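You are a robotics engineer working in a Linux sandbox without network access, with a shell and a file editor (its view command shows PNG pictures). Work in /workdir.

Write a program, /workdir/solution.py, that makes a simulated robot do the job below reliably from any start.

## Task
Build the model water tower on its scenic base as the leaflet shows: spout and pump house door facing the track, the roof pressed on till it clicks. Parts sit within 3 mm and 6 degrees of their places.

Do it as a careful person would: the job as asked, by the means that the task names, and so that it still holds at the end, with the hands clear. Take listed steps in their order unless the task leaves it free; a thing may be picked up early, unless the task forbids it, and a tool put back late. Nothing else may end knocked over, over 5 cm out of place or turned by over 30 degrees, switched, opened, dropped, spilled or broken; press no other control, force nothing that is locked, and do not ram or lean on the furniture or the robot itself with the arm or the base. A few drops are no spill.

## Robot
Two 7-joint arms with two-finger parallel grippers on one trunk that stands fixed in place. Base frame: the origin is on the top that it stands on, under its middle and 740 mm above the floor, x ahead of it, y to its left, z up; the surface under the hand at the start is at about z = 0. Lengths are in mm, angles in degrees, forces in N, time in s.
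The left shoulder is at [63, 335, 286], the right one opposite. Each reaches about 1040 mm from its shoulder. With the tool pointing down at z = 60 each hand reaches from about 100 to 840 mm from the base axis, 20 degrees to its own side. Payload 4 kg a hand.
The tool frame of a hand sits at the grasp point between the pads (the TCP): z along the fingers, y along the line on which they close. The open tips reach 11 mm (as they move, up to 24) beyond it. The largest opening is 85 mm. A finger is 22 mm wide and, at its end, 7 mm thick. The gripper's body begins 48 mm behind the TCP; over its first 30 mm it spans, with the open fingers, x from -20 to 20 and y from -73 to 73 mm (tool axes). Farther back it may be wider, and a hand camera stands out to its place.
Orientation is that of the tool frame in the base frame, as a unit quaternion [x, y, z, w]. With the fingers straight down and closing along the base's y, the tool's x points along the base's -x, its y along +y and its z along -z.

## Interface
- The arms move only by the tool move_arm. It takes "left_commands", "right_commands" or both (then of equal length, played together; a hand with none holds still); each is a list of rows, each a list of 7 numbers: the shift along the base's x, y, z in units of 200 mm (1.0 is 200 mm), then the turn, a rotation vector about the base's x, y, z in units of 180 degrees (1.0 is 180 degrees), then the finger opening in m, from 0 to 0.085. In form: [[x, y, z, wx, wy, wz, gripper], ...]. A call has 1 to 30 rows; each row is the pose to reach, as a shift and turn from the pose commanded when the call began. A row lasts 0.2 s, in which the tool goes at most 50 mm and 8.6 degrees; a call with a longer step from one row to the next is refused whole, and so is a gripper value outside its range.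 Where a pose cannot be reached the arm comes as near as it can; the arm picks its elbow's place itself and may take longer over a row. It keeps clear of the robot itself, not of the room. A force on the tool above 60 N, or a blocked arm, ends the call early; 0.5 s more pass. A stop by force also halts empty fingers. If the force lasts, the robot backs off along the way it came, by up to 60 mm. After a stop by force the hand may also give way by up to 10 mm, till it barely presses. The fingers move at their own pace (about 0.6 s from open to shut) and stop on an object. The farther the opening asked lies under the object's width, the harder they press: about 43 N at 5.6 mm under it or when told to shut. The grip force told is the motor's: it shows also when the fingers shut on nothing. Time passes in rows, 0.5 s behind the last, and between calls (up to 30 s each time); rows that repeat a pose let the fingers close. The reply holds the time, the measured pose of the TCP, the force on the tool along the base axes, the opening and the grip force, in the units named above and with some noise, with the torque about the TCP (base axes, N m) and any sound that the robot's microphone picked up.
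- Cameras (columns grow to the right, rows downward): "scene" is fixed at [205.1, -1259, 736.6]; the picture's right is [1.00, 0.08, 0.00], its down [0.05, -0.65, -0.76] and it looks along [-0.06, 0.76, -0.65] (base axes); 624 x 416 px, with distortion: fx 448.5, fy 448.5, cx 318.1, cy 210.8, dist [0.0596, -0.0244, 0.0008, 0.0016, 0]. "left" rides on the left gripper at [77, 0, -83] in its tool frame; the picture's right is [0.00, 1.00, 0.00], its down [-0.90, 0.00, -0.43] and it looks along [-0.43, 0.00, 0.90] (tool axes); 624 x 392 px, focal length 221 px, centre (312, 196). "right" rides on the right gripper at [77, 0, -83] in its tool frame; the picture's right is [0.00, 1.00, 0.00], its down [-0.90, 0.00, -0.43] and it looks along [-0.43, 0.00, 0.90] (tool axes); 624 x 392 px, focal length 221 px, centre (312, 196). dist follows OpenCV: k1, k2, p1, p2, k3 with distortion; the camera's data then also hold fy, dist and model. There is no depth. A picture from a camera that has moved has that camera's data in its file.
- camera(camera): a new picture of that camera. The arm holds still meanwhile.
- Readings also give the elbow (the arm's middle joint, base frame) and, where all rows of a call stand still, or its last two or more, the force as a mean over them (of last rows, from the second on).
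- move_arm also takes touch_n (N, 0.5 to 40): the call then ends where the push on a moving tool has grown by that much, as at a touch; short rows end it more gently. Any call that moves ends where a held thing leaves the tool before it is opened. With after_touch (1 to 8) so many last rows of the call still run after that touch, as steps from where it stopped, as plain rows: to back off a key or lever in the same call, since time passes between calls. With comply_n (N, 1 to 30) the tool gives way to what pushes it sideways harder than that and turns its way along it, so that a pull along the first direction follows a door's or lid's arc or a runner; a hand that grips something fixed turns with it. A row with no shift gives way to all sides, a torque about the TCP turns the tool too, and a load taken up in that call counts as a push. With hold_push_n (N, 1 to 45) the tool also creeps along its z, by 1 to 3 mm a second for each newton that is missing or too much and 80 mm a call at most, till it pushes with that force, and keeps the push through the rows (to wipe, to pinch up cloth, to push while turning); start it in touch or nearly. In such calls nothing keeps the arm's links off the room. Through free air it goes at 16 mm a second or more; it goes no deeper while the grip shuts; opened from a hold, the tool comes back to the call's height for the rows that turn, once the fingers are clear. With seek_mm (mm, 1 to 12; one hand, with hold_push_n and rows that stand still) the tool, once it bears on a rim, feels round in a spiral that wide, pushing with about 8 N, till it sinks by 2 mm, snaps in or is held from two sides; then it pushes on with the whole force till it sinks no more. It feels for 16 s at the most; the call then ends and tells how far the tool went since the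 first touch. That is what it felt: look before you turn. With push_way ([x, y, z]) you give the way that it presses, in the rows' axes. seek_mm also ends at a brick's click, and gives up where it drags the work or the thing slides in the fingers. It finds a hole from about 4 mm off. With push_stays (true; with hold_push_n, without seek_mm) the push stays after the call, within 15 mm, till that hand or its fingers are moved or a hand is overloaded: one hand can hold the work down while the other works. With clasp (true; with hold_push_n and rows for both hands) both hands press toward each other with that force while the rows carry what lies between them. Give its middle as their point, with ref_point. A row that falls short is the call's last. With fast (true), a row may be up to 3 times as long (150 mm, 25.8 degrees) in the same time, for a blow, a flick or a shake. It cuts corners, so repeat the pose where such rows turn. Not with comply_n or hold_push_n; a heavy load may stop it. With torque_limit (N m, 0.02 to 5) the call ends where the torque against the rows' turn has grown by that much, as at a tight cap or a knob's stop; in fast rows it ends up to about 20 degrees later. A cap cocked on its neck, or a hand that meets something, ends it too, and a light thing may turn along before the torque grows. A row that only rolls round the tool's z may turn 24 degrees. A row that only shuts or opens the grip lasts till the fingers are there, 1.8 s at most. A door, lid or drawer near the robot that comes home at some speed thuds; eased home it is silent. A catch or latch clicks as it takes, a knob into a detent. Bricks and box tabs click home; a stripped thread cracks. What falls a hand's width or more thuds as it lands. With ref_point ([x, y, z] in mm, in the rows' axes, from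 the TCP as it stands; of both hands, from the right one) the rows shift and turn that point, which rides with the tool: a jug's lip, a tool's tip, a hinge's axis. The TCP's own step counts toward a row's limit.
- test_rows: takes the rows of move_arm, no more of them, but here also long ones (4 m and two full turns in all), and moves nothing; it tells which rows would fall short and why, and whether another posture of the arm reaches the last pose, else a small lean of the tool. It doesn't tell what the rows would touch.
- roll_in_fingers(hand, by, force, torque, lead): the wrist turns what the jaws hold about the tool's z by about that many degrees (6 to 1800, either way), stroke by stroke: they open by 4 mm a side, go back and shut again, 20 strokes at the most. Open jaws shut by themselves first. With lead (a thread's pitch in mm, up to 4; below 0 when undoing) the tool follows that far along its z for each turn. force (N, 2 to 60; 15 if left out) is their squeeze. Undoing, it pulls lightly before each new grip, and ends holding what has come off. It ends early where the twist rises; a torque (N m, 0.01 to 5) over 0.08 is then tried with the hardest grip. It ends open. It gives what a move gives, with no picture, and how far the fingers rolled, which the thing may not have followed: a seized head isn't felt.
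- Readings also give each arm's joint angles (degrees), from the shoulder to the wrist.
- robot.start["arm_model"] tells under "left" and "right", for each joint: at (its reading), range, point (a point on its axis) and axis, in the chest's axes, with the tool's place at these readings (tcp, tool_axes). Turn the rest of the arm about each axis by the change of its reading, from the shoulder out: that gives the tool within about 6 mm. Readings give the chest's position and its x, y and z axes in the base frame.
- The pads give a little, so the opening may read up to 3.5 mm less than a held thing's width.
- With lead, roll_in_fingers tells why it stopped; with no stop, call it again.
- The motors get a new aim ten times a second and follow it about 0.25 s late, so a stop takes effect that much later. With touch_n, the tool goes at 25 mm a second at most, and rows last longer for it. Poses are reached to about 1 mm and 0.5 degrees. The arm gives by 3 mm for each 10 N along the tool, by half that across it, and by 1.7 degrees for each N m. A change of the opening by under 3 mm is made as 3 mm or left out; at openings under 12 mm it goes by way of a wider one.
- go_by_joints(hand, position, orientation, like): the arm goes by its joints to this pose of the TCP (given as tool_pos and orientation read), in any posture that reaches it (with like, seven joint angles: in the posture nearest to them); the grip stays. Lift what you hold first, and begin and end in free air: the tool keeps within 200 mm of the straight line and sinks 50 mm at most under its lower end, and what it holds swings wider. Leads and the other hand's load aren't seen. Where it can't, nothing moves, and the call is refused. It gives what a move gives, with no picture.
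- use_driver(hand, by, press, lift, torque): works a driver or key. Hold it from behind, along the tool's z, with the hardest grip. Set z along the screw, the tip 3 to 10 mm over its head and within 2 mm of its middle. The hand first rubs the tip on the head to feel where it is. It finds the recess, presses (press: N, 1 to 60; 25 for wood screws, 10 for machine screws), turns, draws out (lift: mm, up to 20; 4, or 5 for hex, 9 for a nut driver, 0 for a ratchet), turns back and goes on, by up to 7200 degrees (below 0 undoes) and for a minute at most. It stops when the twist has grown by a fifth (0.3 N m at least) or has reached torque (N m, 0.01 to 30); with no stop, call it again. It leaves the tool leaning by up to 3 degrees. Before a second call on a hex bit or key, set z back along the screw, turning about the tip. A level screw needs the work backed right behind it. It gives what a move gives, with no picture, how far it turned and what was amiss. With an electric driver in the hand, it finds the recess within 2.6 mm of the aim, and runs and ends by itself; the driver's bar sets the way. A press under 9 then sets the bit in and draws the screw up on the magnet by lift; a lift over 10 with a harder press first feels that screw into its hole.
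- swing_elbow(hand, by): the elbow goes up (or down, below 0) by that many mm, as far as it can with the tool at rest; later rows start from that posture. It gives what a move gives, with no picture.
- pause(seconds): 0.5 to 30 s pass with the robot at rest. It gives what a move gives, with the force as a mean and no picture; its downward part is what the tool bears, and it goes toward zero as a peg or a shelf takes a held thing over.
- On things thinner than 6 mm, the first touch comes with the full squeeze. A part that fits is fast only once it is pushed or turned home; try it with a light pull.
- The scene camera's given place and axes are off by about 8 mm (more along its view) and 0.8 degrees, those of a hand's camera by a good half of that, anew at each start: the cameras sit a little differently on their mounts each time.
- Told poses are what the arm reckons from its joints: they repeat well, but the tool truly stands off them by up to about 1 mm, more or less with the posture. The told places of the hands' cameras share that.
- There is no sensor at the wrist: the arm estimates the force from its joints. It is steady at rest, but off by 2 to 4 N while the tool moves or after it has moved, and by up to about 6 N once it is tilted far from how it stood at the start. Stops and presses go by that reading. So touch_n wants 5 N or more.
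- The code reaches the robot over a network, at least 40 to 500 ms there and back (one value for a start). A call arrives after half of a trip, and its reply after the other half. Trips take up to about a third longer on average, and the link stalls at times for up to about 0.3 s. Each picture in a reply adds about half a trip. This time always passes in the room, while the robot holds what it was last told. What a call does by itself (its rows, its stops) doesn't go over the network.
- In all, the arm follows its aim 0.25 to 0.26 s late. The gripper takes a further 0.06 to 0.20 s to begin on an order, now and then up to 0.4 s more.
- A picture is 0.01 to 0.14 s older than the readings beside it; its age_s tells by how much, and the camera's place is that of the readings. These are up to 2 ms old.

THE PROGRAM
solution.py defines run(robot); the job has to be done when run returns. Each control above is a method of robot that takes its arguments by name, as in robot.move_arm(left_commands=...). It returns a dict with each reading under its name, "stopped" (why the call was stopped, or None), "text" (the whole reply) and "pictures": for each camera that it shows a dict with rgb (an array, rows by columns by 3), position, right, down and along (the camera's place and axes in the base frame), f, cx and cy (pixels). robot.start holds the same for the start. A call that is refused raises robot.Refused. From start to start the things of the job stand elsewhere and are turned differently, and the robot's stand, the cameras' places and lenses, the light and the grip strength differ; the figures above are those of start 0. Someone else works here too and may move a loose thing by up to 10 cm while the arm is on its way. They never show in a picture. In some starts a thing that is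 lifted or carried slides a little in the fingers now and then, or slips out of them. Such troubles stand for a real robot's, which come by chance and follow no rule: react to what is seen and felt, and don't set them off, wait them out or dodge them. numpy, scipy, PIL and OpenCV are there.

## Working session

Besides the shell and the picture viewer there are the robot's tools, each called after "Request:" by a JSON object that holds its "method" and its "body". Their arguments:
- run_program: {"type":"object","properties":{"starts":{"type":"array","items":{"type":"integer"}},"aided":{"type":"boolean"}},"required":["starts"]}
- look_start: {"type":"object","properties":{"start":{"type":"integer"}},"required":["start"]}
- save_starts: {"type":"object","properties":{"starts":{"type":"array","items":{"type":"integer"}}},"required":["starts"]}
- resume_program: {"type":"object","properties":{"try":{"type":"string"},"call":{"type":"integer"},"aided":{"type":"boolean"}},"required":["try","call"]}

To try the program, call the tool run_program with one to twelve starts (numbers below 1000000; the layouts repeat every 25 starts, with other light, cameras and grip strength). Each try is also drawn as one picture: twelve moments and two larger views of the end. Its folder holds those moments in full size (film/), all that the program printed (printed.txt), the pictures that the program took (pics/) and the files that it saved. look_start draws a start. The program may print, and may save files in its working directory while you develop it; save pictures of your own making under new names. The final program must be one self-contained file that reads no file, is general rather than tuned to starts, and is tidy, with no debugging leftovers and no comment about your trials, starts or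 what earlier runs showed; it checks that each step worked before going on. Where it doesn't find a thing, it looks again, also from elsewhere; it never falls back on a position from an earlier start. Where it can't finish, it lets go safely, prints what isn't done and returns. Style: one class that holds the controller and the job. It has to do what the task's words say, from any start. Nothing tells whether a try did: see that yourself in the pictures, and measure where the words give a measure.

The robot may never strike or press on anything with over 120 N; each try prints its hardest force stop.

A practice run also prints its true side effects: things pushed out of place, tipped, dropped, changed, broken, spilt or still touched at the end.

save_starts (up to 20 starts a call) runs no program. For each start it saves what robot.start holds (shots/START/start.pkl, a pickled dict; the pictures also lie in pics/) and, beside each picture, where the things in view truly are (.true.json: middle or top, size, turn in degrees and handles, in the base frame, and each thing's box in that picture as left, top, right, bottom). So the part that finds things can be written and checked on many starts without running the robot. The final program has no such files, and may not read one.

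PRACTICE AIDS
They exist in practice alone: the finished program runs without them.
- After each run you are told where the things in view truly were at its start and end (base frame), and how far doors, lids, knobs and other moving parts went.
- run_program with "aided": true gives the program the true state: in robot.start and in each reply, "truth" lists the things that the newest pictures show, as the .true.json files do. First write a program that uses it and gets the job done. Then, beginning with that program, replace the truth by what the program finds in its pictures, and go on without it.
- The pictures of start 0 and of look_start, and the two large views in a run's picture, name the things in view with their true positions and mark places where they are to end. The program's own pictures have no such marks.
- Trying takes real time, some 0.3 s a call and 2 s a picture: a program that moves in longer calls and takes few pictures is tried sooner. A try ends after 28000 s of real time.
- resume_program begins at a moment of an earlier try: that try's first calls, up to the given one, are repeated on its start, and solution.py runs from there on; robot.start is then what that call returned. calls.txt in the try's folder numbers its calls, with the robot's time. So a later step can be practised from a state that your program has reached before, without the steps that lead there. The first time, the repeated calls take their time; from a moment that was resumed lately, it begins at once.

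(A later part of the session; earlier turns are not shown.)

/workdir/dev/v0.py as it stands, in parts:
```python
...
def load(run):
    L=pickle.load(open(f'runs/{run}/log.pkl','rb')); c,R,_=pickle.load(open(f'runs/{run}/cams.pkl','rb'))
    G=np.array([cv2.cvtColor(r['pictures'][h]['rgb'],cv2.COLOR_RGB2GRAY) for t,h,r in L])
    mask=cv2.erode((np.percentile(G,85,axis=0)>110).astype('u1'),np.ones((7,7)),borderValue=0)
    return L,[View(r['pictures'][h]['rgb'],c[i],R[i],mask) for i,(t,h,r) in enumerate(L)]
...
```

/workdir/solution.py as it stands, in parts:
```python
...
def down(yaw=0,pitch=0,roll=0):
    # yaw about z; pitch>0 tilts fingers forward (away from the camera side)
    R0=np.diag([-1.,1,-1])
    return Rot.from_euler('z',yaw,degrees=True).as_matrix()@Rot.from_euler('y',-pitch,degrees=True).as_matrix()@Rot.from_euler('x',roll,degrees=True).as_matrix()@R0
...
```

```bash
mkdir -p /workdir/dev/src && cd /workdir/dev/src && cat > 01_geometry.py <<'E'
"""Builds the model water tower on its scenic base, in the order of the leaflet.

Lengths are in mm, angles in degrees, forces in N. A pose is a 4 x 4 matrix. A part's own frame
has its origin under the middle of its foot, z up, and -y toward the track once it is in place.
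A twist is a shift and a rotation vector, six numbers.
"""
from functools import lru_cache
from itertools import combinations, product
from types import SimpleNamespace as Record

import cv2
import numpy as np
from numpy.linalg import inv, norm
from scipy.spatial import ConvexHull
from scipy.spatial.transform import Rotation

UP = np.array([0.0, 0.0, 1.0])


# ---------------------------------------------------------------------------------- geometry

def turn(axis, degrees):
    """The rotation matrix about the axis 'x', 'y' or 'z'; one for each angle of an array."""
    angle = np.radians(degrees)
    i, j = {'x': (1, 2), 'y': (2, 0), 'z': (0, 1)}[axis]
    matrix = np.zeros(np.shape(angle) + (3, 3)) + np.eye(3)
    matrix[..., i, i] = matrix[..., j, j] = np.cos(angle)
    matrix[..., j, i] = np.sin(angle)
    matrix[..., i, j] = -np.sin(angle)
    return matrix


def frame(position=(0, 0, 0), rotation=np.eye(3)):
    """The pose with this position and rotation; one for each of several."""
    pose = np.zeros(np.broadcast_shapes(np.shape(position)[:-1], rotation.shape[:-2]) + (4, 4))
    pose[..., :3, :3], pose[..., :3, 3], pose[..., 3, 3] = rotation, position, 1
    return pose


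def placed(pose, points):
    """Where points given in the pose's own frame lie in the frame that the pose is given in."""
    return points @ pose[:3, :3].T + pose[:3, 3]


def raised(pose, height):
    return frame(height * UP) @ pose


def twisted(pose, twist):
    """The pose shifted, and turned about its own origin, along the outer frame's axes."""
    rotation = Rotation.from_rotvec(twist[3:], degrees=True).as_matrix()
    return frame(pose[:3, 3] + twist[:3], rotation @ pose[:3, :3])


def twist_between(start, end):
    rotation = Rotation.from_matrix(end[:3, :3] @ start[:3, :3].T)
    return np.r_[end[:3, 3] - start[:3, 3], rotation.as_rotvec(degrees=True)]


def unit(vectors):
    return vectors / np.maximum(norm(vectors, axis=-1, keepdims=True), 1e-9)


def grid(*ranges):
    """All combinations of the ranges' values, one in each row."""
    return np.stack(np.meshgrid(*ranges, indexing='ij'), -1).reshape(-1, len(ranges)).astype(float)


# ------------------------------------------------------------------------------------ shapes
# A solid is a material and the corners of a convex body. A model is made of several solids.

def box(material, width, depth, bottom, top, x=0, y=0):
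    return material, grid((x - width / 2, x + width / 2), (y - depth / 2, y + depth / 2),
                          (bottom, top))


def foot(material, width, depth, top):
    """A box whose lower edges are chamfered."""
    corners = [box(material, width, depth, 1.1, top), box(material, width - 2.2, depth - 2.2, 0, 0)]
    return material, np.vstack([points for _, points in corners])


def lathe(material, profile, x=0, y=0, sides=24):
    """A round solid, from the radii and heights of its outline."""
    spokes = turn('z', np.arange(sides) * 360 / sides)[:, :, 0] * (1 + (np.pi / sides) ** 2 / 3)
    return material, np.vstack([radius * spokes + (x, y, z) for radius, z in profile])


def rod(material, start, end, width, thickness, sides=4):
    """A bar between two points with the same x; its thickness lies along x."""
    across = np.cross(unit(np.subtract(end, start)), (1, 0, 0))
    ring = turn('z', (np.arange(sides) + 0.5) * 360 / sides)[:, :2, 0] / np.cos(np.pi / sides)
    ring = ring @ [(thickness / 2, 0, 0), across * width / 2]
    return material, np.vstack([ring + start, ring + end])


def socket(material, width, depth, bottom, top, x, y):
    """The four chamfered walls round a place of this width and depth."""
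    outline = (0, bottom), (0, top - 0.9), (0.9, top), (3.2, top), (3.2, bottom)
    return [(material, np.array([(x + (i or end) * (width / 2 + out),
                                  y + (j or end) * (depth / 2 + out), z)
                                 for end in (-1, 1) for out, z in outline]))
            for i, j in ((1, 0), (-1, 0), (0, 1), (0, -1))]


def make_model(solids, step=2.0):
    """Works out the solids' faces, and points that far apart on their edges and their skin."""
    model = Record(faces=[], materials=np.array([material for material, _ in solids] + ['']),
                   corners=np.vstack([points for _, points in solids]), balls=[])
    edges, skin = [], []
    for index, (_, points) in enumerate(solids):
        hull = ConvexHull(points)
        faces = hull.equations
        model.faces.append(faces[np.unique(faces.round(4), axis=0, return_index=True)[1]])
        model.balls.append((*points.mean(0), norm(points - points.mean(0), axis=1).max()))
        for (face, corner), other in np.ndenumerate(hull.neighbors):
            if other > face and faces[face, :3] @ faces[other, :3] < 0.9995:
                a, b = points[np.delete(hull.simplices[face], corner)]
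                count = max(1, round(norm(b - a) / step))
                edges += [(a + (b - a) * (k + 0.5) / count, unit(b - a), faces[face, :3],
                           faces[other, :3]) for k in range(count)]
        triangles = points[hull.simplices]
        areas = norm(np.cross(*(triangles[:, 1:] - triangles[:, :1]).swapaxes(0, 1)), axis=1) / 2
        count = int(areas.sum() / (1.5 * step) ** 2) + 1
        which = np.searchsorted(np.cumsum(areas), (np.arange(count) + 0.5) * areas.sum() / count)
        share = np.arange(count)[:, None] * (0.7548777, 0.5698403) % 1
        share[share.sum(1) > 1] = 1 - share[share.sum(1) > 1]
        spots = np.einsum('nk,nkj->nj', np.c_[share, 1 - share.sum(1)], triangles[which])
        skin.append(np.c_[spots, faces[which, :3], np.full(count, index)])
    model.balls = np.array(model.balls)

    def outside(points):
        return np.all([(points @ f[:, :3].T + f[:, 3]).max(1) > 0 for f in model.faces], axis=0)

    edges, skin = np.array(edges), np.vstack(skin)
    edges = edges[outside(edges[:, 0] + 0.2 * (edges[:, 2] + edges[:, 3]))]
    skin = skin[outside(skin[:, :3] + 0.2 * skin[:, 3:6])]
    model.edges, model.tangents, model.flanks = edges[:, 0], edges[:, 1], edges[:, 2:]
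    model.sharp = (edges[:, 2] * edges[:, 3]).sum(1) < 0.8
    model.skin, model.normals = skin[:, :3], skin[:, 3:6]
    model.paint = model.materials[skin[:, 6].astype(int)]
    model.cloud = np.vstack([model.corners, model.edges[model.sharp], model.skin])
    model.middle = (model.corners.min(0) + model.corners.max(0)) / 2
    model.radius = norm(model.corners - model.middle, axis=1).max()
    return model


def cast(model, eye, rays):
    """For each ray: at which multiple of its length it meets the model, which solid, what normal."""
    first, solid, normal = np.full(len(rays), np.inf), np.full(len(rays), -1), np.zeros_like(rays)
    towards = model.balls[:, :3] - eye
    misses = (towards ** 2).sum(1)[:, None] - (towards @ unit(rays).T) ** 2
    close = misses < model.balls[:, 3:] ** 2
    for index in np.flatnonzero(close.any(1)):
        faces, some = model.faces[index], np.flatnonzero(close[index])
        slope = rays[some] @ faces[:, :3].T + 1e-12
        crossing = -(faces[:, :3] @ eye + faces[:, 3]) / slope
        entering = np.where(slope < 0, crossing, -np.inf)
        entry, leave = entering.max(1), np.where(slope > 0, crossing, np.inf).min(1)
        hit = (0 < entry) & (entry < np.minimum(leave, first[some]))
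        first[some[hit]], solid[some[hit]] = entry[hit], index
        normal[some[hit]] = faces[entering[hit].argmax(1), :3]
    return first, solid, normal


E
cat > 02_kit.py <<'E'
# ----------------------------------------------------------------------------------- the kit

SIDES = (-1, 1)

SOLIDS = {
    'base': [box('moss', 184, 124, 0, 13.5), box('grass', 184, 124, 13.5, 14),
             box('track', 184, 36, 14, 15, 0, -43.3),
             *(box('track', 184, 1.2, 15, 19, 0, -43.3 + 8.8 * side) for side in SIDES),
             *socket('stone', 12.5, 52.5, 14, 21, -45, 18),
             *socket('stone', 12.5, 52.5, 14, 21, 1, 18),
             *socket('stone', 18.5, 18.5, 14, 21, -22, 18),
             *socket('stone', 14.5, 20.5, 14, 21, -72, 18),
             *socket('stone', 38.5, 32.5, 14, 21, 58, 22)],
    'bent': [foot('timber', 12, 52, 9), box('timber', 8, 52, 56, 62),
             *(box('timber', 7, 7, 9, 56, 0, y) for y in (-21, 0, 21)),
             *(lathe('timber', [(2.4, 62), (2.4, 66.5), (1.2, 68)], 0, 19 * side, 12)
               for side in SIDES),
             *(rod('timber', (4 * side, -22 * side, 12), (4 * side, 22 * side, 53), 3, 1)
               for side in SIDES)],
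    'pipe housing': [foot('stone', 18, 18, 8), box('yellow', 18, 18, 8, 62)],
    'platform': [box('plank', 58, 58, 0, 8), box('plank', 32, 22, 0, 8, 0, -40),
                 lathe('plank', [(10, 8), (10, 13.5), (8.5, 15)]),
                 *socket('plank', 20.5, 14.5, 8, 15, 0, -40),
                 *(lathe('hole', [(2.9, -0.03), (2.9, 8.03)], 23 * i, 19 * j, 12)
                   for i, j in product(SIDES, SIDES))],
    'tank': [lathe('red', [(27.3, 0), (27.3, 50)], sides=36),
             lathe('hole', [(24, 49), (24, 50.03)], sides=36)],
    'roof': [lathe('slate', [(23.5, 0), (23.5, 6)], sides=36),
             lathe('slate', [(28.6, 6), (28.6, 7.5), (0, 20)], sides=36),
             lathe('yellow', [(6.6, 12), (6.6, 27.5), (0, 32)], sides=18)],
    'spout': [foot('timber', 20, 14, 10), box('timber', 20, 4, 46, 50),
              *(box('timber', 4, 4, 10, 46, 8 * side) for side in SIDES),
              rod('steel', (0, -1, 9.7), (0, -18.5, 48.6), 5.8, 5.8, 12)],
    'ladder': [foot('ivory', 14, 20, 13),
               *(box('ivory', 3.6, 2.4, 13, 118, 0, 6.35 * side) for side in SIDES),
               *(box('ivory', 2, 10.3, z - 0.7, z + 0.7) for z in range(18, 118, 7))],
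    'pump house': [foot('stone', 38, 32, 8), box('yellow', 38, 32, 8, 34),
                   ('slate', np.vstack([grid((-21, 21), (-18, 18), [34]), grid((-21, 21), [0], [46])])),
                   box('red', 6, 6, 35, 52, 12, 7), box('door', 9.6, 0.6, 9, 31, -9, -16),
                   box('glass', 9, 0.6, 19, 28, 8, -16)],
}
MODELS = {kind: make_model(solids) for kind, solids in SOLIDS.items()}

# The leaflet's steps: the part, its place on the base, and the height of the rim or the pegs
# that its foot has to pass on the last part of the way.
STEPS = [('bent', (-45, 18, 14), 7), ('bent', (1, 18, 14), 7), ('pipe housing', (-22, 18, 14), 7),
         ('platform', (-22, 18, 76), 6), ('tank', (-22, 18, 84), 7), ('roof', (-22, 18, 128), 6),
         ('spout', (-22, -22, 84), 7), ('ladder', (-72, 18, 14), 7), ('pump house', (58, 22, 14), 7)]

# In how many turns about its upright a part looks and fits the same.
SYMMETRY = {'base': 1, 'bent': 2, 'pipe housing': 4, 'platform': 1, 'tank': 24, 'roof': 24,
            'spout': 1, 'ladder': 2, 'pump house': 1}

# Where the pads may bear: the direction in which they close, the part's width that way, the
# extent of the faces across that direction and in height, and a handicap.
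HOLDS = {
    'bent': [(90, 8, (-26, 26), (56, 62), 0), (0, 52, (-4, 4), (56, 62), 3)],
    'pipe housing': [(0, 18, (-9, 9), (25, 62), 0)],
    'platform': [(90, 58, (-29, 29), (0, 8), 0),
                 *((way, 20, (0, 0), (8, 13.5), 4) for way in range(0, 180, 15))],
    'tank': [(0, 54.6, (0, 0), (15, 50), 0)],
    'roof': [(0, 13.2, (0, 0), (17, 27.5), 0)],
    'spout': [(90, 20, (-2, 2), (15, 50), 0)],
    'ladder': [(0, 15.1, (-1.8, 1.8), (70, 118), 0), (90, 3.6, (-7.5, 7.5), (70, 118), 1)],
    'pump house': [(90, 42, (-9, 9), (34, 40), 0), (0, 36, (-21, 21), (33.5, 34.5), 1)],
}

# A leaflet leans back from the line that it stands on, and faces its own -y.
LEAFLET_LEAN = 27
LEAFLET = make_model([('paper', grid((-210, 210), [0], (0, 297)) @ turn('x', -LEAFLET_LEAN).T
                       + [[[0, 0, 0]], [[0, 3, 0]]]) for _ in ()] or
                     [('paper', grid((-210, 210), [0, 3], (0, 297)) @ turn('x', -LEAFLET_LEAN).T),
                      box('paper', 420, 193, 0, 3, 0, 96.5)], step=8)


E
python3 - <<'E'
import re
s=open('02_kit.py').read()
a=s.index('LEAFLET = make_model')
s=s[:a]+'''LEAFLET = make_model([('paper', grid((-210, 210), (0, 3), (0, 297)) @ turn('x', -LEAFLET_LEAN).T),
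                      box('paper', 420, 193, 0, 3, 0, 96.5)], step=8)


'''
open('02_kit.py','w').write(s)
E
cat > 03_robot.py <<'E'
# --------------------------------------------------------------------------------- the robot

HANDS = ('left', 'right')
SHOULDERS = {'left': np.array([60, 330, 285.8]), 'right': np.array([60, -330, 285.8])}
UPPER_ARM, FOREARM, WRIST = 420.8, 314.4, 309.5
JOINT_LOW = np.array([-170, -40, -170, 8, -100, -112, -166])
JOINT_HIGH = np.array([170, 100, 170, 143, 100, 112, 166])
JOINT_EFFORT = np.array([1, 1, 1, 0.7, 0.3, 0.5, 0.25])
POINTING_DOWN = np.diag([-1.0, 1, -1])
CAMERA_MOUNT = frame((77, 0, -83), turn('y', -25.487) @ turn('z', 90))
WIDEST = 85

# The robot's own fixed parts: the two pedestals, and the mast between them.
STAND = Record(pose=np.eye(4), model=make_model(
    [*(lathe('robot', [(50, 0), (50, 340)], *SHOULDERS[hand][:2], 12) for hand in HANDS),
     lathe('robot', [(46, 0), (46, 85)], sides=12), box('robot', 192, 62, 85, 110, -11),
     ('robot', np.vstack([box('', 30, 30, 95, 95, -10)[1], box('', 30, 30, 800, 800, -180)[1]]))],
    step=8))


def arm_frames(hand, joints):
    """The places of the elbow and the wrist, and the tool's pose, at these joint angles."""
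    sign = 1 if hand == 'left' else -1
    upper = turn('z', -sign * joints[0]) @ turn('y', joints[1])
    lower = upper @ turn('z', sign * joints[2]) @ turn('y', joints[3])
    tool = lower @ turn('z', sign * joints[4]) @ turn('y', joints[5])
    elbow = SHOULDERS[hand] + UPPER_ARM * upper[:, 2]
    wrist = elbow + FOREARM * lower[:, 2]
    return elbow, wrist, frame(wrist + WRIST * tool[:, 2], tool @ turn('z', sign * joints[6] + 180))


def joints_for(hand, poses):
    """The joint angles, elbow up, for tool poses; not a number where one is out of reach."""
    sign = 1 if hand == 'left' else -1
    x, y, z = np.moveaxis(poses[..., :3, 3] - WRIST * poses[..., :3, 2] - SHOULDERS[hand], -1, 0)
    cosine = (x * x + y * y + z * z - UPPER_ARM ** 2 - FOREARM ** 2) / (2 * UPPER_ARM * FOREARM)
    elbow = np.arccos(np.clip(cosine, -1, 1))
    lean = (np.arctan2(np.hypot(x, y), z)
            - np.arctan2(FOREARM * np.sin(elbow), UPPER_ARM + FOREARM * np.cos(elbow)))
    swing = np.arctan2(y, x)
    forearm = turn('z', np.degrees(swing)) @ turn('y', np.degrees(lean + elbow))
    rest = forearm.swapaxes(-1, -2) @ poses[..., :3, :3] @ turn('z', 180)
    way = np.where(rest[..., 0, 2] < 0, -1, 1)
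    roll = np.arctan2(way * rest[..., 1, 2], way * rest[..., 0, 2])
    bend = way * np.arccos(np.clip(rest[..., 2, 2], -1, 1))
    spin = np.arctan2(way * rest[..., 2, 1], -way * rest[..., 2, 0])
    joints = np.degrees(np.stack([-sign * swing, lean, 0 * lean, elbow, sign * roll, bend,
                                  sign * spin], -1))
    inside = ((joints > JOINT_LOW) & (joints < JOINT_HIGH)).all(-1)
    return np.where(inside[..., None], joints, np.nan)


def fingertip(gap):
    """How far the fingertips reach beyond the tool's point at this opening."""
    return np.sqrt(57.15 ** 2 - (gap / 2 - 4.9) ** 2) - 32.04


@lru_cache(maxsize=None)
def hand_boxes(gap):
    """The hand and wrist as boxes with rounded edges: middles, half sizes and edge radii."""
    tip, inner, wide = fingertip(gap), gap / 2, 63 + 0.13 * gap
    finger = [(-11, inner, tip - 37.5, 11, inner + 7.5, tip, 0),
              (-11, inner + 7, tip - 37.5, 11, inner + 14, tip - 5, 1),
              (-19, inner + 1, tip - 58, 19, inner + 33, tip - 36, 3)]
    body = [(-20, -wide, -97, 20, wide, min(tip - 56, -48), 3),
            (30, -18, -122, 99, 18, -80, 2), (-56, -18, -122, -30, 18, -80, 2),
            (-45, -45, -360, 45, 45, -97, 38), (-38, -38, -130, 38, 38, -90, 12),
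            (35, -46, -172, 82, 46, -133, 8)]
    finger = np.array(finger)
    boxes = np.vstack([finger, finger * (1, -1, 1, 1, -1, 1, 1), body])
    return ((boxes[:, :3] + boxes[:, 3:6]) / 2,
            np.abs(boxes[:, :3] - boxes[:, 3:6]) / 2 - boxes[:, 6:], boxes[:, 6])


def hand_distances(points, gap):
    """How far the nearest of the points, given in the tool's frame, is from each of its boxes."""
    middles, halves, radii = hand_boxes(gap)
    beyond = np.maximum(np.abs(points[:, None] - middles) - halves, 0)
    return np.sqrt(np.einsum('nbk,nbk->nb', beyond, beyond).min(0, initial=1e6)) - radii


def hand_extents(poses, gap, direction):
    """How far each of the hand's boxes reaches along a direction, at each of the tool poses."""
    middles, halves, radii = hand_boxes(gap)
    along = direction @ poses[..., :3, :3]
    return ((poses[..., :3, 3] @ direction)[..., None] + along @ middles.T
            + np.abs(along) @ halves.T + radii)


E
cd /workdir && cat > tmp/t1.py <<'E'
import time; t=time.time()
exec(''.join(open(f'dev/src/{n}').read() for n in ('01_geometry.py','02_kit.py','03_robot.py')))
print(time.time()-t)
for k,m in {**MODELS,'leaf':LEAFLET,'stand':STAND.model}.items(): print(k,len(m.edges),m.sharp.sum(),len(m.skin),len(m.cloud),m.radius.round())
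import pickle
np.set_printoptions(precision=2,suppress=True,linewidth=160)
for i in (0,1,9):
    d=pickle.load(open(f'shots/{i}/start.pkl','rb'))
    for h in HANDS:
        q=np.array(d[h+'_joint angles']); T=frame(d[h+'_tool_pos'],Rotation.from_quat(d[h+'_orientation']).as_matrix())
        e,w,F=arm_frames(h,q); q2=joints_for(h,T); print(twist_between(T,F),e-d[h+'_elbow'],q,q2,twist_between(T,arm_frames(h,q2)[2]))
print(CAMERA_MOUNT)
E
python3 tmp/t1.py
```

```text
0.8115379810333252
base 3042 3042 7349 10631 111.0
bent 942 870 934 1940 42.0
pipe housing 300 300 564 888 34.0
platform 774 678 1337 2239 50.0
tank 1116 216 1677 2037 37.0
roof 972 234 778 1246 30.0
spout 599 351 383 798 30.0
ladder 854 854 518 1524 60.0
pump house 567 567 980 1601 35.0
leaf 668 668 2880 3564 266.0
stand 1834 694 2754 3544 562.0
[ 2.08 -0.32 -1.48 -0.02  0.03 -0.  ] [-2.37 -5.11 -0.57] [ 32.1  43.6 -11.7  46.1   8.   90.9 139.5] [ 36.58  42.93   0.    46.52   0.    90.55 143.42] [ 0. -0. -0.  0.  0.  0.]
[-1.87  0.62  0.81 -0.02  0.03  0.  ] [5.49 1.31 0.01] [-85.8  23.7   5.8  83.   -2.4  73.4 -88.2] [-89.44  23.75   0.    82.95  -0.    73.3  -90.56] [0. 0. 0. 0. 0. 0.]
[-8.02 -0.5   2.8   0.05  0.01 -0.01] [-3.48 -6.05  0.76] [   2.2   22.    39.3   95.5  -14.8   67.8 -139.3] [ -25.55   19.55    0.     94.44    0.     66.01 -154.45] [-0.  0.  0. -0.  0.  0.]
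[ 1.14 -1.24  0.77  0.07 -0.07 -0.08] [-4.83  2.77  0.74] [ 53.6  27.    2.9  67.   -1.4  86.  129. ] [ 52.12  27.11   0.    66.93  -0.09  86.03 127.89] [ 0. -0.  0.  0. -0.  0.]
[ 6.42 -2.75 -2.45 -0.11 -0.01 -0.03] [ 1.27 -6.92 -1.76] [ 12.5  25.3 -32.5  76.   13.4  82.3 135.8] [ 32.92  21.92   0.    76.99   0.06  81.   147.07] [-0.  0.  0.  0.  0.  0.]
numpy/linalg/_linalg.py:2431: RuntimeWarning: invalid value encountered in det
  r = _umath_linalg.det(a, signature=signature)
Traceback (most recent call last):
  File "/workdir/tmp/t1.py", line 11, in <module>
    e,w,F=arm_frames(h,q); q2=joints_for(h,T); print(twist_between(T,F),e-d[h+'_elbow'],q,q2,twist_between(T,arm_frames(h,q2)[2]))
                                                                                             ~~~~~~~~~~~~~^^^^^^^^^^^^^^^^^^^^^^^
  File "<string>", line 56, in twist_between
  File "scipy/spatial/transform/_rotation.pyx", line 1159, in scipy.spatial.transform._rotation.Rotation.from_matrix
numpy.linalg.LinAlgError: SVD did not converge
```

```bash
cd /workdir/dev/src && python3 - <<'E'
s=open('03_robot.py').read()
s=s.replace("JOINT_LOW = np.array([-170, -40, -170, 8, -100, -112, -166])\nJOINT_HIGH = np.array([170, 100, 170, 143, 100, 112, 166])","JOINT_LOW = np.array([-170, -40, -170, 8, -170, -112, -166])\nJOINT_HIGH = np.array([170, 100, 170, 143, 170, 112, 166])")
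s=s.replace("way = np.where(rest[..., 0, 2] < 0, -1, 1)","way = np.where(rest[..., 0, 2] < -0.6 * np.abs(rest[..., 1, 2]), -1, 1)")
open('03_robot.py','w').write(s)
E
cat > 04_vision.py <<'E'
# ---------------------------------------------------------------------------------- pictures

def make_view(picture):
    """A picture, freed of distortion, with its camera's pose and its gradients."""
    rgb, focal = picture['rgb'], np.array([picture['f'], picture.get('fy', picture['f'])])
    centre = np.array([picture['cx'], picture['cy']]) - 0.5
    if 'dist' in picture:
        lens = np.array([[focal[0], 0, centre[0]], [0, focal[1], centre[1]], [0, 0, 1]])
        rgb = cv2.undistort(rgb, lens, np.array(picture['dist'], float))
    axes = Rotation.from_matrix(np.transpose([picture[k] for k in ('right', 'down', 'along')]))
    smooth = cv2.GaussianBlur(rgb.astype(np.float32), (0, 0), 0.6)
    return Record(rgb=rgb, focal=focal, centre=centre, size=np.array(rgb.shape[1::-1]),
                  pose=frame(picture['position'], axes.as_matrix()), hand=None,
                  slopes=[cv2.Scharr(smooth, -1, *way).astype(np.int16) for way in ((1, 0), (0, 1))])


def project(view, points):
    local = (points - view.pose[:3, 3]) @ view.pose[:3, :3]
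    return local[..., :2] / np.maximum(local[..., 2:], 1) * view.focal + view.centre


def hidden(eye, points, bodies):
    """Which of the points the bodies hide from the eye."""
    covered = np.zeros(len(points), bool)
    for body in bodies:
        back = inv(body.pose)
        covered |= cast(body.model, placed(back, eye), (points - eye) @ back[:3, :3].T)[0] < 0.99
    return covered


E
cat > 05_builder.py <<'E'
# ----------------------------------------------------------------------------------- the job

class Builder:
    """Drives the robot and builds the tower."""

    def __init__(self, robot):
        self.robot = robot
        self.state = dict(robot.start)
        self.hand = None
        self.openings = dict.fromkeys(HANDS, WIDEST)
        self.mounts = dict.fromkeys(HANDS, CAMERA_MOUNT)
        self.views = []
        self.base = None
        self.parts = []
        self.leaflets = []
        self.held = None
        self.cruise = 290

    # ---- readings and plain moves

    def call(self, control, **arguments):
        reply = getattr(self.robot, control)(**arguments)
        self.state.update(reply)
        return reply

    def reading(self, name):
        return np.array(self.state[f'{self.hand}_{name}'], float)

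    def tool(self):
        return frame(self.reading('tool_pos'),
                     Rotation.from_quat(self.reading('orientation')).as_matrix())

    def rows(self, twist, count):
        scaled = twist / np.repeat([200, 180], 3)
        rows = [[*(scaled * k / count).tolist(), self.openings[self.hand] / 1000]
                for k in range(1, count + 1)]
        return {f'{self.hand}_commands': rows}

    def move(self, target, stride=25, **options):
        """Takes the tool straight to a pose; tells whether it got there without a stop."""
        twist = twist_between(self.tool(), target)
        count = int(max(norm(twist[:3]) / stride, norm(twist[3:]) / 6)) + 1
        return not self.call('move_arm', **self.rows(twist, min(count, 30)), **options)['stopped']

    def set_opening(self, opening):
        self.openings[self.hand] = min(opening, WIDEST)
        self.call('move_arm', **self.rows(np.zeros(6), 1))

    def swing(self, joints, pose=None):
        """Goes to a posture by the joints, in hops short enough to stay on the straight way."""
        start = self.reading('joint angles')
        count = int(np.abs((joints - start) * JOINT_EFFORT).max() / 30) + 1
        for k in range(1, count + 1):
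            like = start + (joints - start) * k / count
            goal = pose if k == count and pose is not None else arm_frames(self.hand, like)[2]
            self.call('go_by_joints', hand=self.hand, position=goal[:3, 3].tolist(),
                      orientation=Rotation.from_matrix(goal[:3, :3]).as_quat().tolist(),
                      like=like.tolist())

    def fold(self, elbow):
        """Stands the upper arm upright, with the hand drawn in on the side where it is."""
        x, y, _ = self.reading('tool_pos') - SHOULDERS[self.hand]
        swing = np.degrees(np.arctan2(y, x)) * (-1 if self.hand == 'left' else 1)
        spin = np.clip(self.reading('joint angles')[6], -150, 150)
        self.swing(np.array([swing, 0, 0, elbow, 0, 108, spin]))

    def use(self, hand):
        """Parks the other arm high up and brings this one down."""
        if hand != self.hand:
            self.hand = HANDS[hand == 'left']
            self.fold(70)
            self.fold(12)
            self.hand = hand
            self.fold(70)

    # ---- keeping clear of things

    def bodies(self, without=None):
        things = [STAND, self.base, *self.leaflets, *self.parts]
        return [body for body in things
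                if body not in (None, without, self.held) and body.pose is not None]

    def obstacles(self, spacing, without=None):
        """Points about that far apart on everything that the arm must not touch."""
        points = np.vstack([placed(body.pose, body.model.cloud) for body in self.bodies(without)])
        cells = np.round(points / spacing) @ (1, 1e4, 1e8)
        return points[np.unique(cells, return_index=True)[1]]

    def room(self, hand, joints, points, gap, pose=None):
        """How far the arm, its hand and what that holds are from the points and the wall."""
        elbow, wrist, tool = arm_frames(hand, joints)
        tool = tool if pose is None else pose
        local = (points - tool[:3, 3]) @ tool[:3, :3]
        near = (np.abs(local - (20, 0, -167)) < (110, 105, 225)).all(1)
        room = min(30, hand_distances(local[near], gap).min())
        links = np.vstack([np.linspace(SHOULDERS[hand], elbow, 7)[3:], np.linspace(elbow, wrist, 7)])
        high = points[points[:, 2] > links[:, 2].min() - 85]
        room = min(room, norm(high[:, None] - links, axis=2).min(initial=100) - 55)
        other = SHOULDERS[HANDS[hand == 'left']]
        room = min(room, norm((np.vstack([links, tool[:3, 3]]) - other)[:, :2], axis=1).min() - 130)
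        for leaflet in self.leaflets[:1]:
            backward = leaflet.pose[:3, 1]
            wall = leaflet.pose[:3, 3] @ backward + 190
            room = min(room, wall - hand_extents(tool, gap, backward).max())
        if self.held:
            middle = placed(tool @ self.held.in_hand, self.held.model.middle)
            room = min(room, norm(points - middle, axis=1).min() - self.held.model.radius)
        return room

    def lowest(self, pose, gap):
        """The height of the lowest point of the hand and of what it holds."""
        lowest = -hand_extents(pose, gap, -UP).max()
        if self.held:
            lowest = min(lowest, placed(pose @ self.held.in_hand, self.held.model.corners)[:, 2].min())
        return lowest

    def route(self, goal):
        """Postures that lead to this one high over the parts and clear of all else, or None."""
        start, gap = self.reading('joint angles'), self.openings[self.hand]
        points = self.obstacles(10)

        def freedom(joints):
            return np.array([self.room(self.hand, joints, points, gap),
                             self.lowest(arm_frames(self.hand, joints)[2], gap)])

        needed = np.min([(20, self.cruise), freedom(start), freedom(goal)], axis=0) - (2, 10)

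        def is_free(a, b):
            count = int(np.abs((b - a) * JOINT_EFFORT).max() / 2.5) + 3
            return all((freedom(q) >= needed).all() for q in np.linspace(a, b, count)[1:-1])

        def drawn_in(joints, share):
            return joints + share * (np.array([joints[0], 0, 0, 70, 0, 108, joints[6]]) - joints)

        routes = [[goal]]
        for share in (0.15, 0.3, 0.5, 0.75, 1):
            routes += [[drawn_in((start + goal) / 2, share), goal],
                       [drawn_in(start, share), drawn_in(goal, share), goal]]
        return next((way for way in routes if all(map(is_free, [start, *way], way))), None)

    def travel(self, pose):
        """Takes the tool through free air to a pose; tells whether there was a way."""
        joints = joints_for(self.hand, pose)
        way = None if np.isnan(joints).any() else self.route(joints)
        if way is None:
            return False
        try:
            for via in way[:-1]:
                self.swing(via)
            self.swing(joints, pose)
        except self.robot.Refused:
            return False
        return norm(twist_between(self.tool(), pose)) < 5

    # ---- looking

    def snap(self):
        """A picture from the working hand; its camera's pose is taken from the tool's."""
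        view = make_view(self.robot.camera(camera=self.hand)['pictures'][self.hand])
        view.hand, view.gap = self.hand, float(self.reading('finger_gap'))
        view.tool = frame(self.reading('tool_pos'), view.pose[:3, :3] @ CAMERA_MOUNT[:3, :3].T)
        view.pose = view.tool @ self.mounts[self.hand]
        self.views.append(view)
        return view

    def look_at(self, point, distance, slants=(15, 30, 45), unlike=()):
        """A picture of a point from about that far, not from where the given views were taken."""
        heading, slant, reach = grid(range(0, 360, 15), slants, distance * np.array([1, 1.2, 1.5])).T
        rotations = turn('z', heading) @ turn('y', 15 - slant) @ POINTING_DOWN
        ways = rotations @ turn('y', -15)[:, 2]
        eyes = point - reach[:, None] * ways
        poses = frame(eyes - rotations @ CAMERA_MOUNT[:3, 3], rotations)
        joints = joints_for(self.hand, poses)
        costs = (np.abs((joints - self.reading('joint angles')) * JOINT_EFFORT).max(1)
                 + 150 * (reach / distance - 1) + np.abs(slant - 28))
        for view in unlike:
            costs += 8 * np.maximum(0, 32 - np.degrees(norm(ways - unit(point - view.pose[:3, 3]), axis=1)))
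        points, gap = self.obstacles(10), self.openings[self.hand]
        for k in np.argsort(costs)[:np.isfinite(costs).sum()]:
            if (self.lowest(poses[k], gap) >= self.cruise
                    and self.room(self.hand, joints[k], points, gap) >= 25
                    and not hidden(eyes[k], point[None], [STAND, *self.leaflets])[0]
                    and self.travel(poses[k])):
                return self.snap()
        return None


E
cd /workdir && cat > dev/collect.py <<'E'
import pickle, time
KIND={'scenic base':'base','timber bent':'bent','pipe housing':'pipe housing','tower ladder':'ladder','pump house':'pump house','tank platform':'platform','water tank':'tank','water spout':'spout','tank roof':'roof'}
def true_pose(t):
    k=KIND.get(t['name']); R=turn('z',t['yaw']); c=np.array([*t['centre'][:2],0.])
    if 'leaflet' in t['name']: return frame(c+R@[0,-96.5,0],R)
    return frame(c+R@[0,{'spout':7,'platform':11}.get(k,0),0],R)
class Rec:
    def __init__(s,robot): s.r=robot; s.start=robot.start; s.Refused=robot.Refused; s.log=[]; s.state=dict(robot.start); s.tag=None; s.truth={}; s.note(robot.start)
    def note(s,r):
        for t in r.get('truth',[]): s.truth[t['name'],tuple(t['centre'])]=t
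    def __getattr__(s,n):
        def f(**k):
            try: r=getattr(s.r,n)(**k)
            except s.Refused as e: print('REFUSED',n,np.round(k.get('like',0)),e); raise
            s.state.update(r); s.note(r)
            if n=='camera': s.log.append((s.tag,k['camera'],r['pictures'][k['camera']],{a:b for a,b in s.state.items() if a not in('pictures','truth','text')}))
            if n=='go_by_joints':
                e=np.array(r[k['hand']+'_joint angles'])-k['like']
                if np.abs(e).max()>10 or r['stopped']: print('gj',np.round(k['like']),np.round(e),r['stopped'])
            return r
        return f
def run(robot):
    robot=Rec(robot); b=Builder(robot)
    def sync():
        T=list(robot.truth.values())
        b.parts=[Record(model=MODELS[KIND[t['name']]],pose=true_pose(t),kind=KIND[t['name']],id=i) for i,t in enumerate(T) if t['name'] in KIND and t['name']!='scenic base']
        b.leaflets=[Record(model=LEAFLET,pose=true_pose(t),id=-i-1) for i,t in enumerate(sorted(T,key=lambda t:t['name'],reverse=True)) if 'leaflet' in t['name']]
    b.bodies=lambda without=None:[x for x in [STAND,*b.leaflets,*b.parts]]
    c=true_pose([t for t in robot.start['truth'] if t['name']=='scenic base'][0])[:3,3]
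    b.use(min(HANDS,key=lambda h:norm(SHOULDERS[h]-c)))
    robot.tag='over'
    for k in range(6): print('over',b.look_at(c,430,(25,),b.views) is not None,b.reading('tool_pos'),b.reading('joint angles'),b.state['time'])
    sync(); b.cruise=140 if b.leaflets and any('water' in n and 'leaf' in n for n,_ in robot.truth) else 290
    robot.tag='ring'; ok=[]
    for a in range(0,360,40):
        ok.append(int(b.look_at(c+turn('z',a)@[270,0,0],300) is not None)); sync()
    print('ring',ok,b.state['time'])
    for p in sorted(b.parts,key=lambda p:np.arctan2(*(p.pose[:2,3]-c[:2]))):
        robot.tag=p.kind; ok.append(int(b.look_at(placed(p.pose,p.model.middle),200) is not None))
    print('close',ok[9:],b.state['time'],len(b.leaflets))
    pickle.dump(dict(log=robot.log,truth=list(robot.truth.values()),start=robot.start),open('log.pkl','wb'))
E
cat > dev/build.sh <<'E'
#!/bin/sh
cd /workdir && cat dev/src/0*.py "$@" > solution.py && python3 -c "import ast;ast.parse(open('solution.py').read())"
E
chmod +x dev/build.sh; dev/build.sh dev/collect.py
```

```text
(no output)
```

Request:
{"method": "run_program", "body": {"starts": [1,9], "aided": true}}

```text
start 1: the program ran to its end; ended at 107 s after 53 calls; force stops 0; side effects: none; picture: runs/010_start1/film.png
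truly, at the start (base frame, mm): scenic base middle [370.0, 399.0, 11.0], turned -45.0 degrees; timber bent middle [468.0, 439.0, 34.0], turned -139.0 degrees; timber bent middle [542.0, 468.0, 34.0], turned -154.0 degrees; pipe housing middle [416.0, 701.0, 31.0], turned 177.0 degrees; tower ladder middle [186.0, 432.0, 59.0], turned -147.0 degrees; pump house middle [267.0, 114.0, 26.0], turned -101.0 degrees; tank platform middle [421.0, 529.0, 8.0], turned -129.0 degrees; water tank middle [215.0, 234.0, 25.0], turned -34.0 degrees; water spout middle [233.0, 400.0, 25.0], turned -127.0 degrees; tank roof middle [205.0, 538.0, 16.0], turned 73.0 degrees; thumb nut middle [468.0, 624.0, 7.0], turned 45.0 degrees; white spacer middle [501.0, 660.0, 19.0], turned -135.0 degrees; track curve middle [611.0, 537.0, 20.0], turned -135.0 degrees; white spacer middle [535.0, 694.0, 19.0], turned -135.0 degrees; track curve middle [656.0, 582.0, 20.0], turned -135.0 degrees; white spacer middle [569.0, 728.0, 19.0], turned -135.0 degrees
truly, at the end (base frame, mm): scenic base middle [370.0, 399.0, 11.0], turned -45.0 degrees; timber bent middle [468.0, 439.0, 34.0], turned -139.0 degrees; timber bent middle [542.0, 468.0, 34.0], turned -154.0 degrees; pipe housing middle [416.0, 701.0, 31.0], turned 177.0 degrees; tower ladder middle [186.0, 432.0, 59.0], turned -147.0 degrees; pump house middle [267.0, 114.0, 26.0], turned -101.0 degrees; tank platform middle [421.0, 529.0, 8.0], turned -129.0 degrees; water tank middle [215.0, 234.0, 25.0], turned -34.0 degrees; water spout middle [233.0, 400.0, 25.0], turned -127.0 degrees; tank roof middle [205.0, 538.0, 16.0], turned 73.0 degrees; track curve middle [611.0, 537.0, 20.0], turned -135.0 degrees; track curve middle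 [656.0, 582.0, 20.0], turned -135.0 degrees; thumb nut middle [468.0, 624.0, 7.0], turned 45.0 degrees; white spacer middle [501.0, 660.0, 19.0], turned -135.0 degrees; water tower leaflet middle [571.0, 189.0, 133.0], turned -135.0 degrees; white spacer middle [535.0, 694.0, 19.0], turned -135.0 degrees
over True [346.4 487.2 321.7] [-34.8   5.    3.3  99.4  -9.7  79.4 -64.8] 15.0
over True [458.4 422.7 320.9] [-14.2  21.4  -0.8  78.1  -0.2  90.6  -1.6] 19.4
over True [393.5 310.2 321.7] [ 7.7  6.9 -4.4 97.3  9.7 80.4 61.1] 23.8
over True [290.6 352.8 321.2] [  4.5 -17.3   2.4 118.7   6.4  70.2 146. ] 29.4
over True [291.  444.6 321. ] [ -38.1  -10.    -0.6  113.6   -9.5   72.8 -109.7] 45.3
over True [416.  478.4 321.4] [-28.8  16.7  -2.3  84.8  -4.9  86.7 -33. ] 50.4
ring [1, 1, 1, 1, 1, 1, 1, 0, 0] 78.7
close [1, 1, 1, 1, 1, 1, 1, 1, 1] 106.3 1

start 9: the program ran to its end; ended at 156 s after 63 calls; force stops 0; side effects: none; picture: runs/010_start9/film.png
truly, at the start (base frame, mm): scenic base middle [154.0, -37.0, 11.0], turned -2.0 degrees; timber bent middle [327.0, 102.0, 34.0], turned -51.0 degrees; timber bent middle [394.0, 187.0, 34.0], turned -65.0 degrees; pipe housing middle [292.0, 6.0, 31.0], turned 63.0 degrees; tower ladder middle [331.0, -136.0, 59.0], turned -65.0 degrees; pump house middle [400.0, -85.0, 26.0], turned 84.0 degrees; tank platform middle [77.0, 100.0, 8.0], turned -28.0 degrees; water tank middle [60.0, -165.0, 25.0], turned -111.0 degrees; water spout middle [178.0, -271.0, 25.0], turned -178.0 degrees; tank roof middle [386.0, 25.0, 16.0], turned 30.0 degrees; water tower leaflet middle [553.0, 14.0, 133.0], turned -93.0 degrees; track curve middle [352.0, 311.0, 20.0], turned -90.0 degrees; track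 curve middle [352.0, 375.0, 20.0], turned -90.0 degrees
truly, at the end (base frame, mm): scenic base middle [154.0, -37.0, 11.0], turned -2.0 degrees; timber bent middle [327.0, 102.0, 34.0], turned -51.0 degrees; timber bent middle [394.0, 187.0, 34.0], turned -65.0 degrees; pipe housing middle [292.0, 6.0, 31.0], turned 63.0 degrees; tower ladder middle [331.0, -136.0, 59.0], turned -65.0 degrees; pump house middle [400.0, -85.0, 26.0], turned 84.0 degrees; tank platform middle [77.0, 100.0, 8.0], turned -28.0 degrees; water tank middle [60.0, -165.0, 25.0], turned -111.0 degrees; water spout middle [178.0, -271.0, 25.0], turned -178.0 degrees; tank roof middle [386.0, 25.0, 16.0], turned 30.0 degrees
over True [242.8 -60.4 321.2] [ 43.6   5.9  -4.1  98.6  -8.6  80.2 -60.7] 27.2
over True [177.7  51.4 321.3] [70.9 20.1 -2.9 80.   1.2 90.1  1. ] 32.1
over True [ 66.  -60.4 320.9] [ 96.3  -6.1  -3.3 110.5  10.   74.7  92.8] 38.5
over True [ 154.5 -128.8  320.9] [  54.5  -18.5   -1.6  119.4   -6.4   70.9 -144.3] 53.2
over True [ 89.3  28.1 321.3] [88.9 12.3 -2.6 90.7  7.3 84.2 42.3] 65.6
over True [218.4  27.5 321.3] [ 63.5  18.4   0.3  82.5  -3.3  88.7 -18.2] 70.3
ring [1, 1, 1, 1, 1, 1, 1, 1, 1] 117.4
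close [1, 1, 1, 1, 1, 1, 1, 1, 1] 155.5 1
```

```bash
cd /workdir && cat > tmp/s.py <<'E'
import pickle,sys,cv2,numpy as np
D=pickle.load(open(f'runs/{sys.argv[1]}/log.pkl','rb')); L=D['log']
idx=eval(sys.argv[2]); ims=[L[i][2]['rgb'][:,:,::-1] for i in idx]
while len(ims)%3: ims.append(ims[0]*0)
cv2.imwrite('tmp/a.png',np.vstack([np.hstack(ims[k:k+3]) for k in range(0,len(ims),3)]))
E
python3 tmp/s.py 010_start9 "range(12)"
```

```text
(no output)
```

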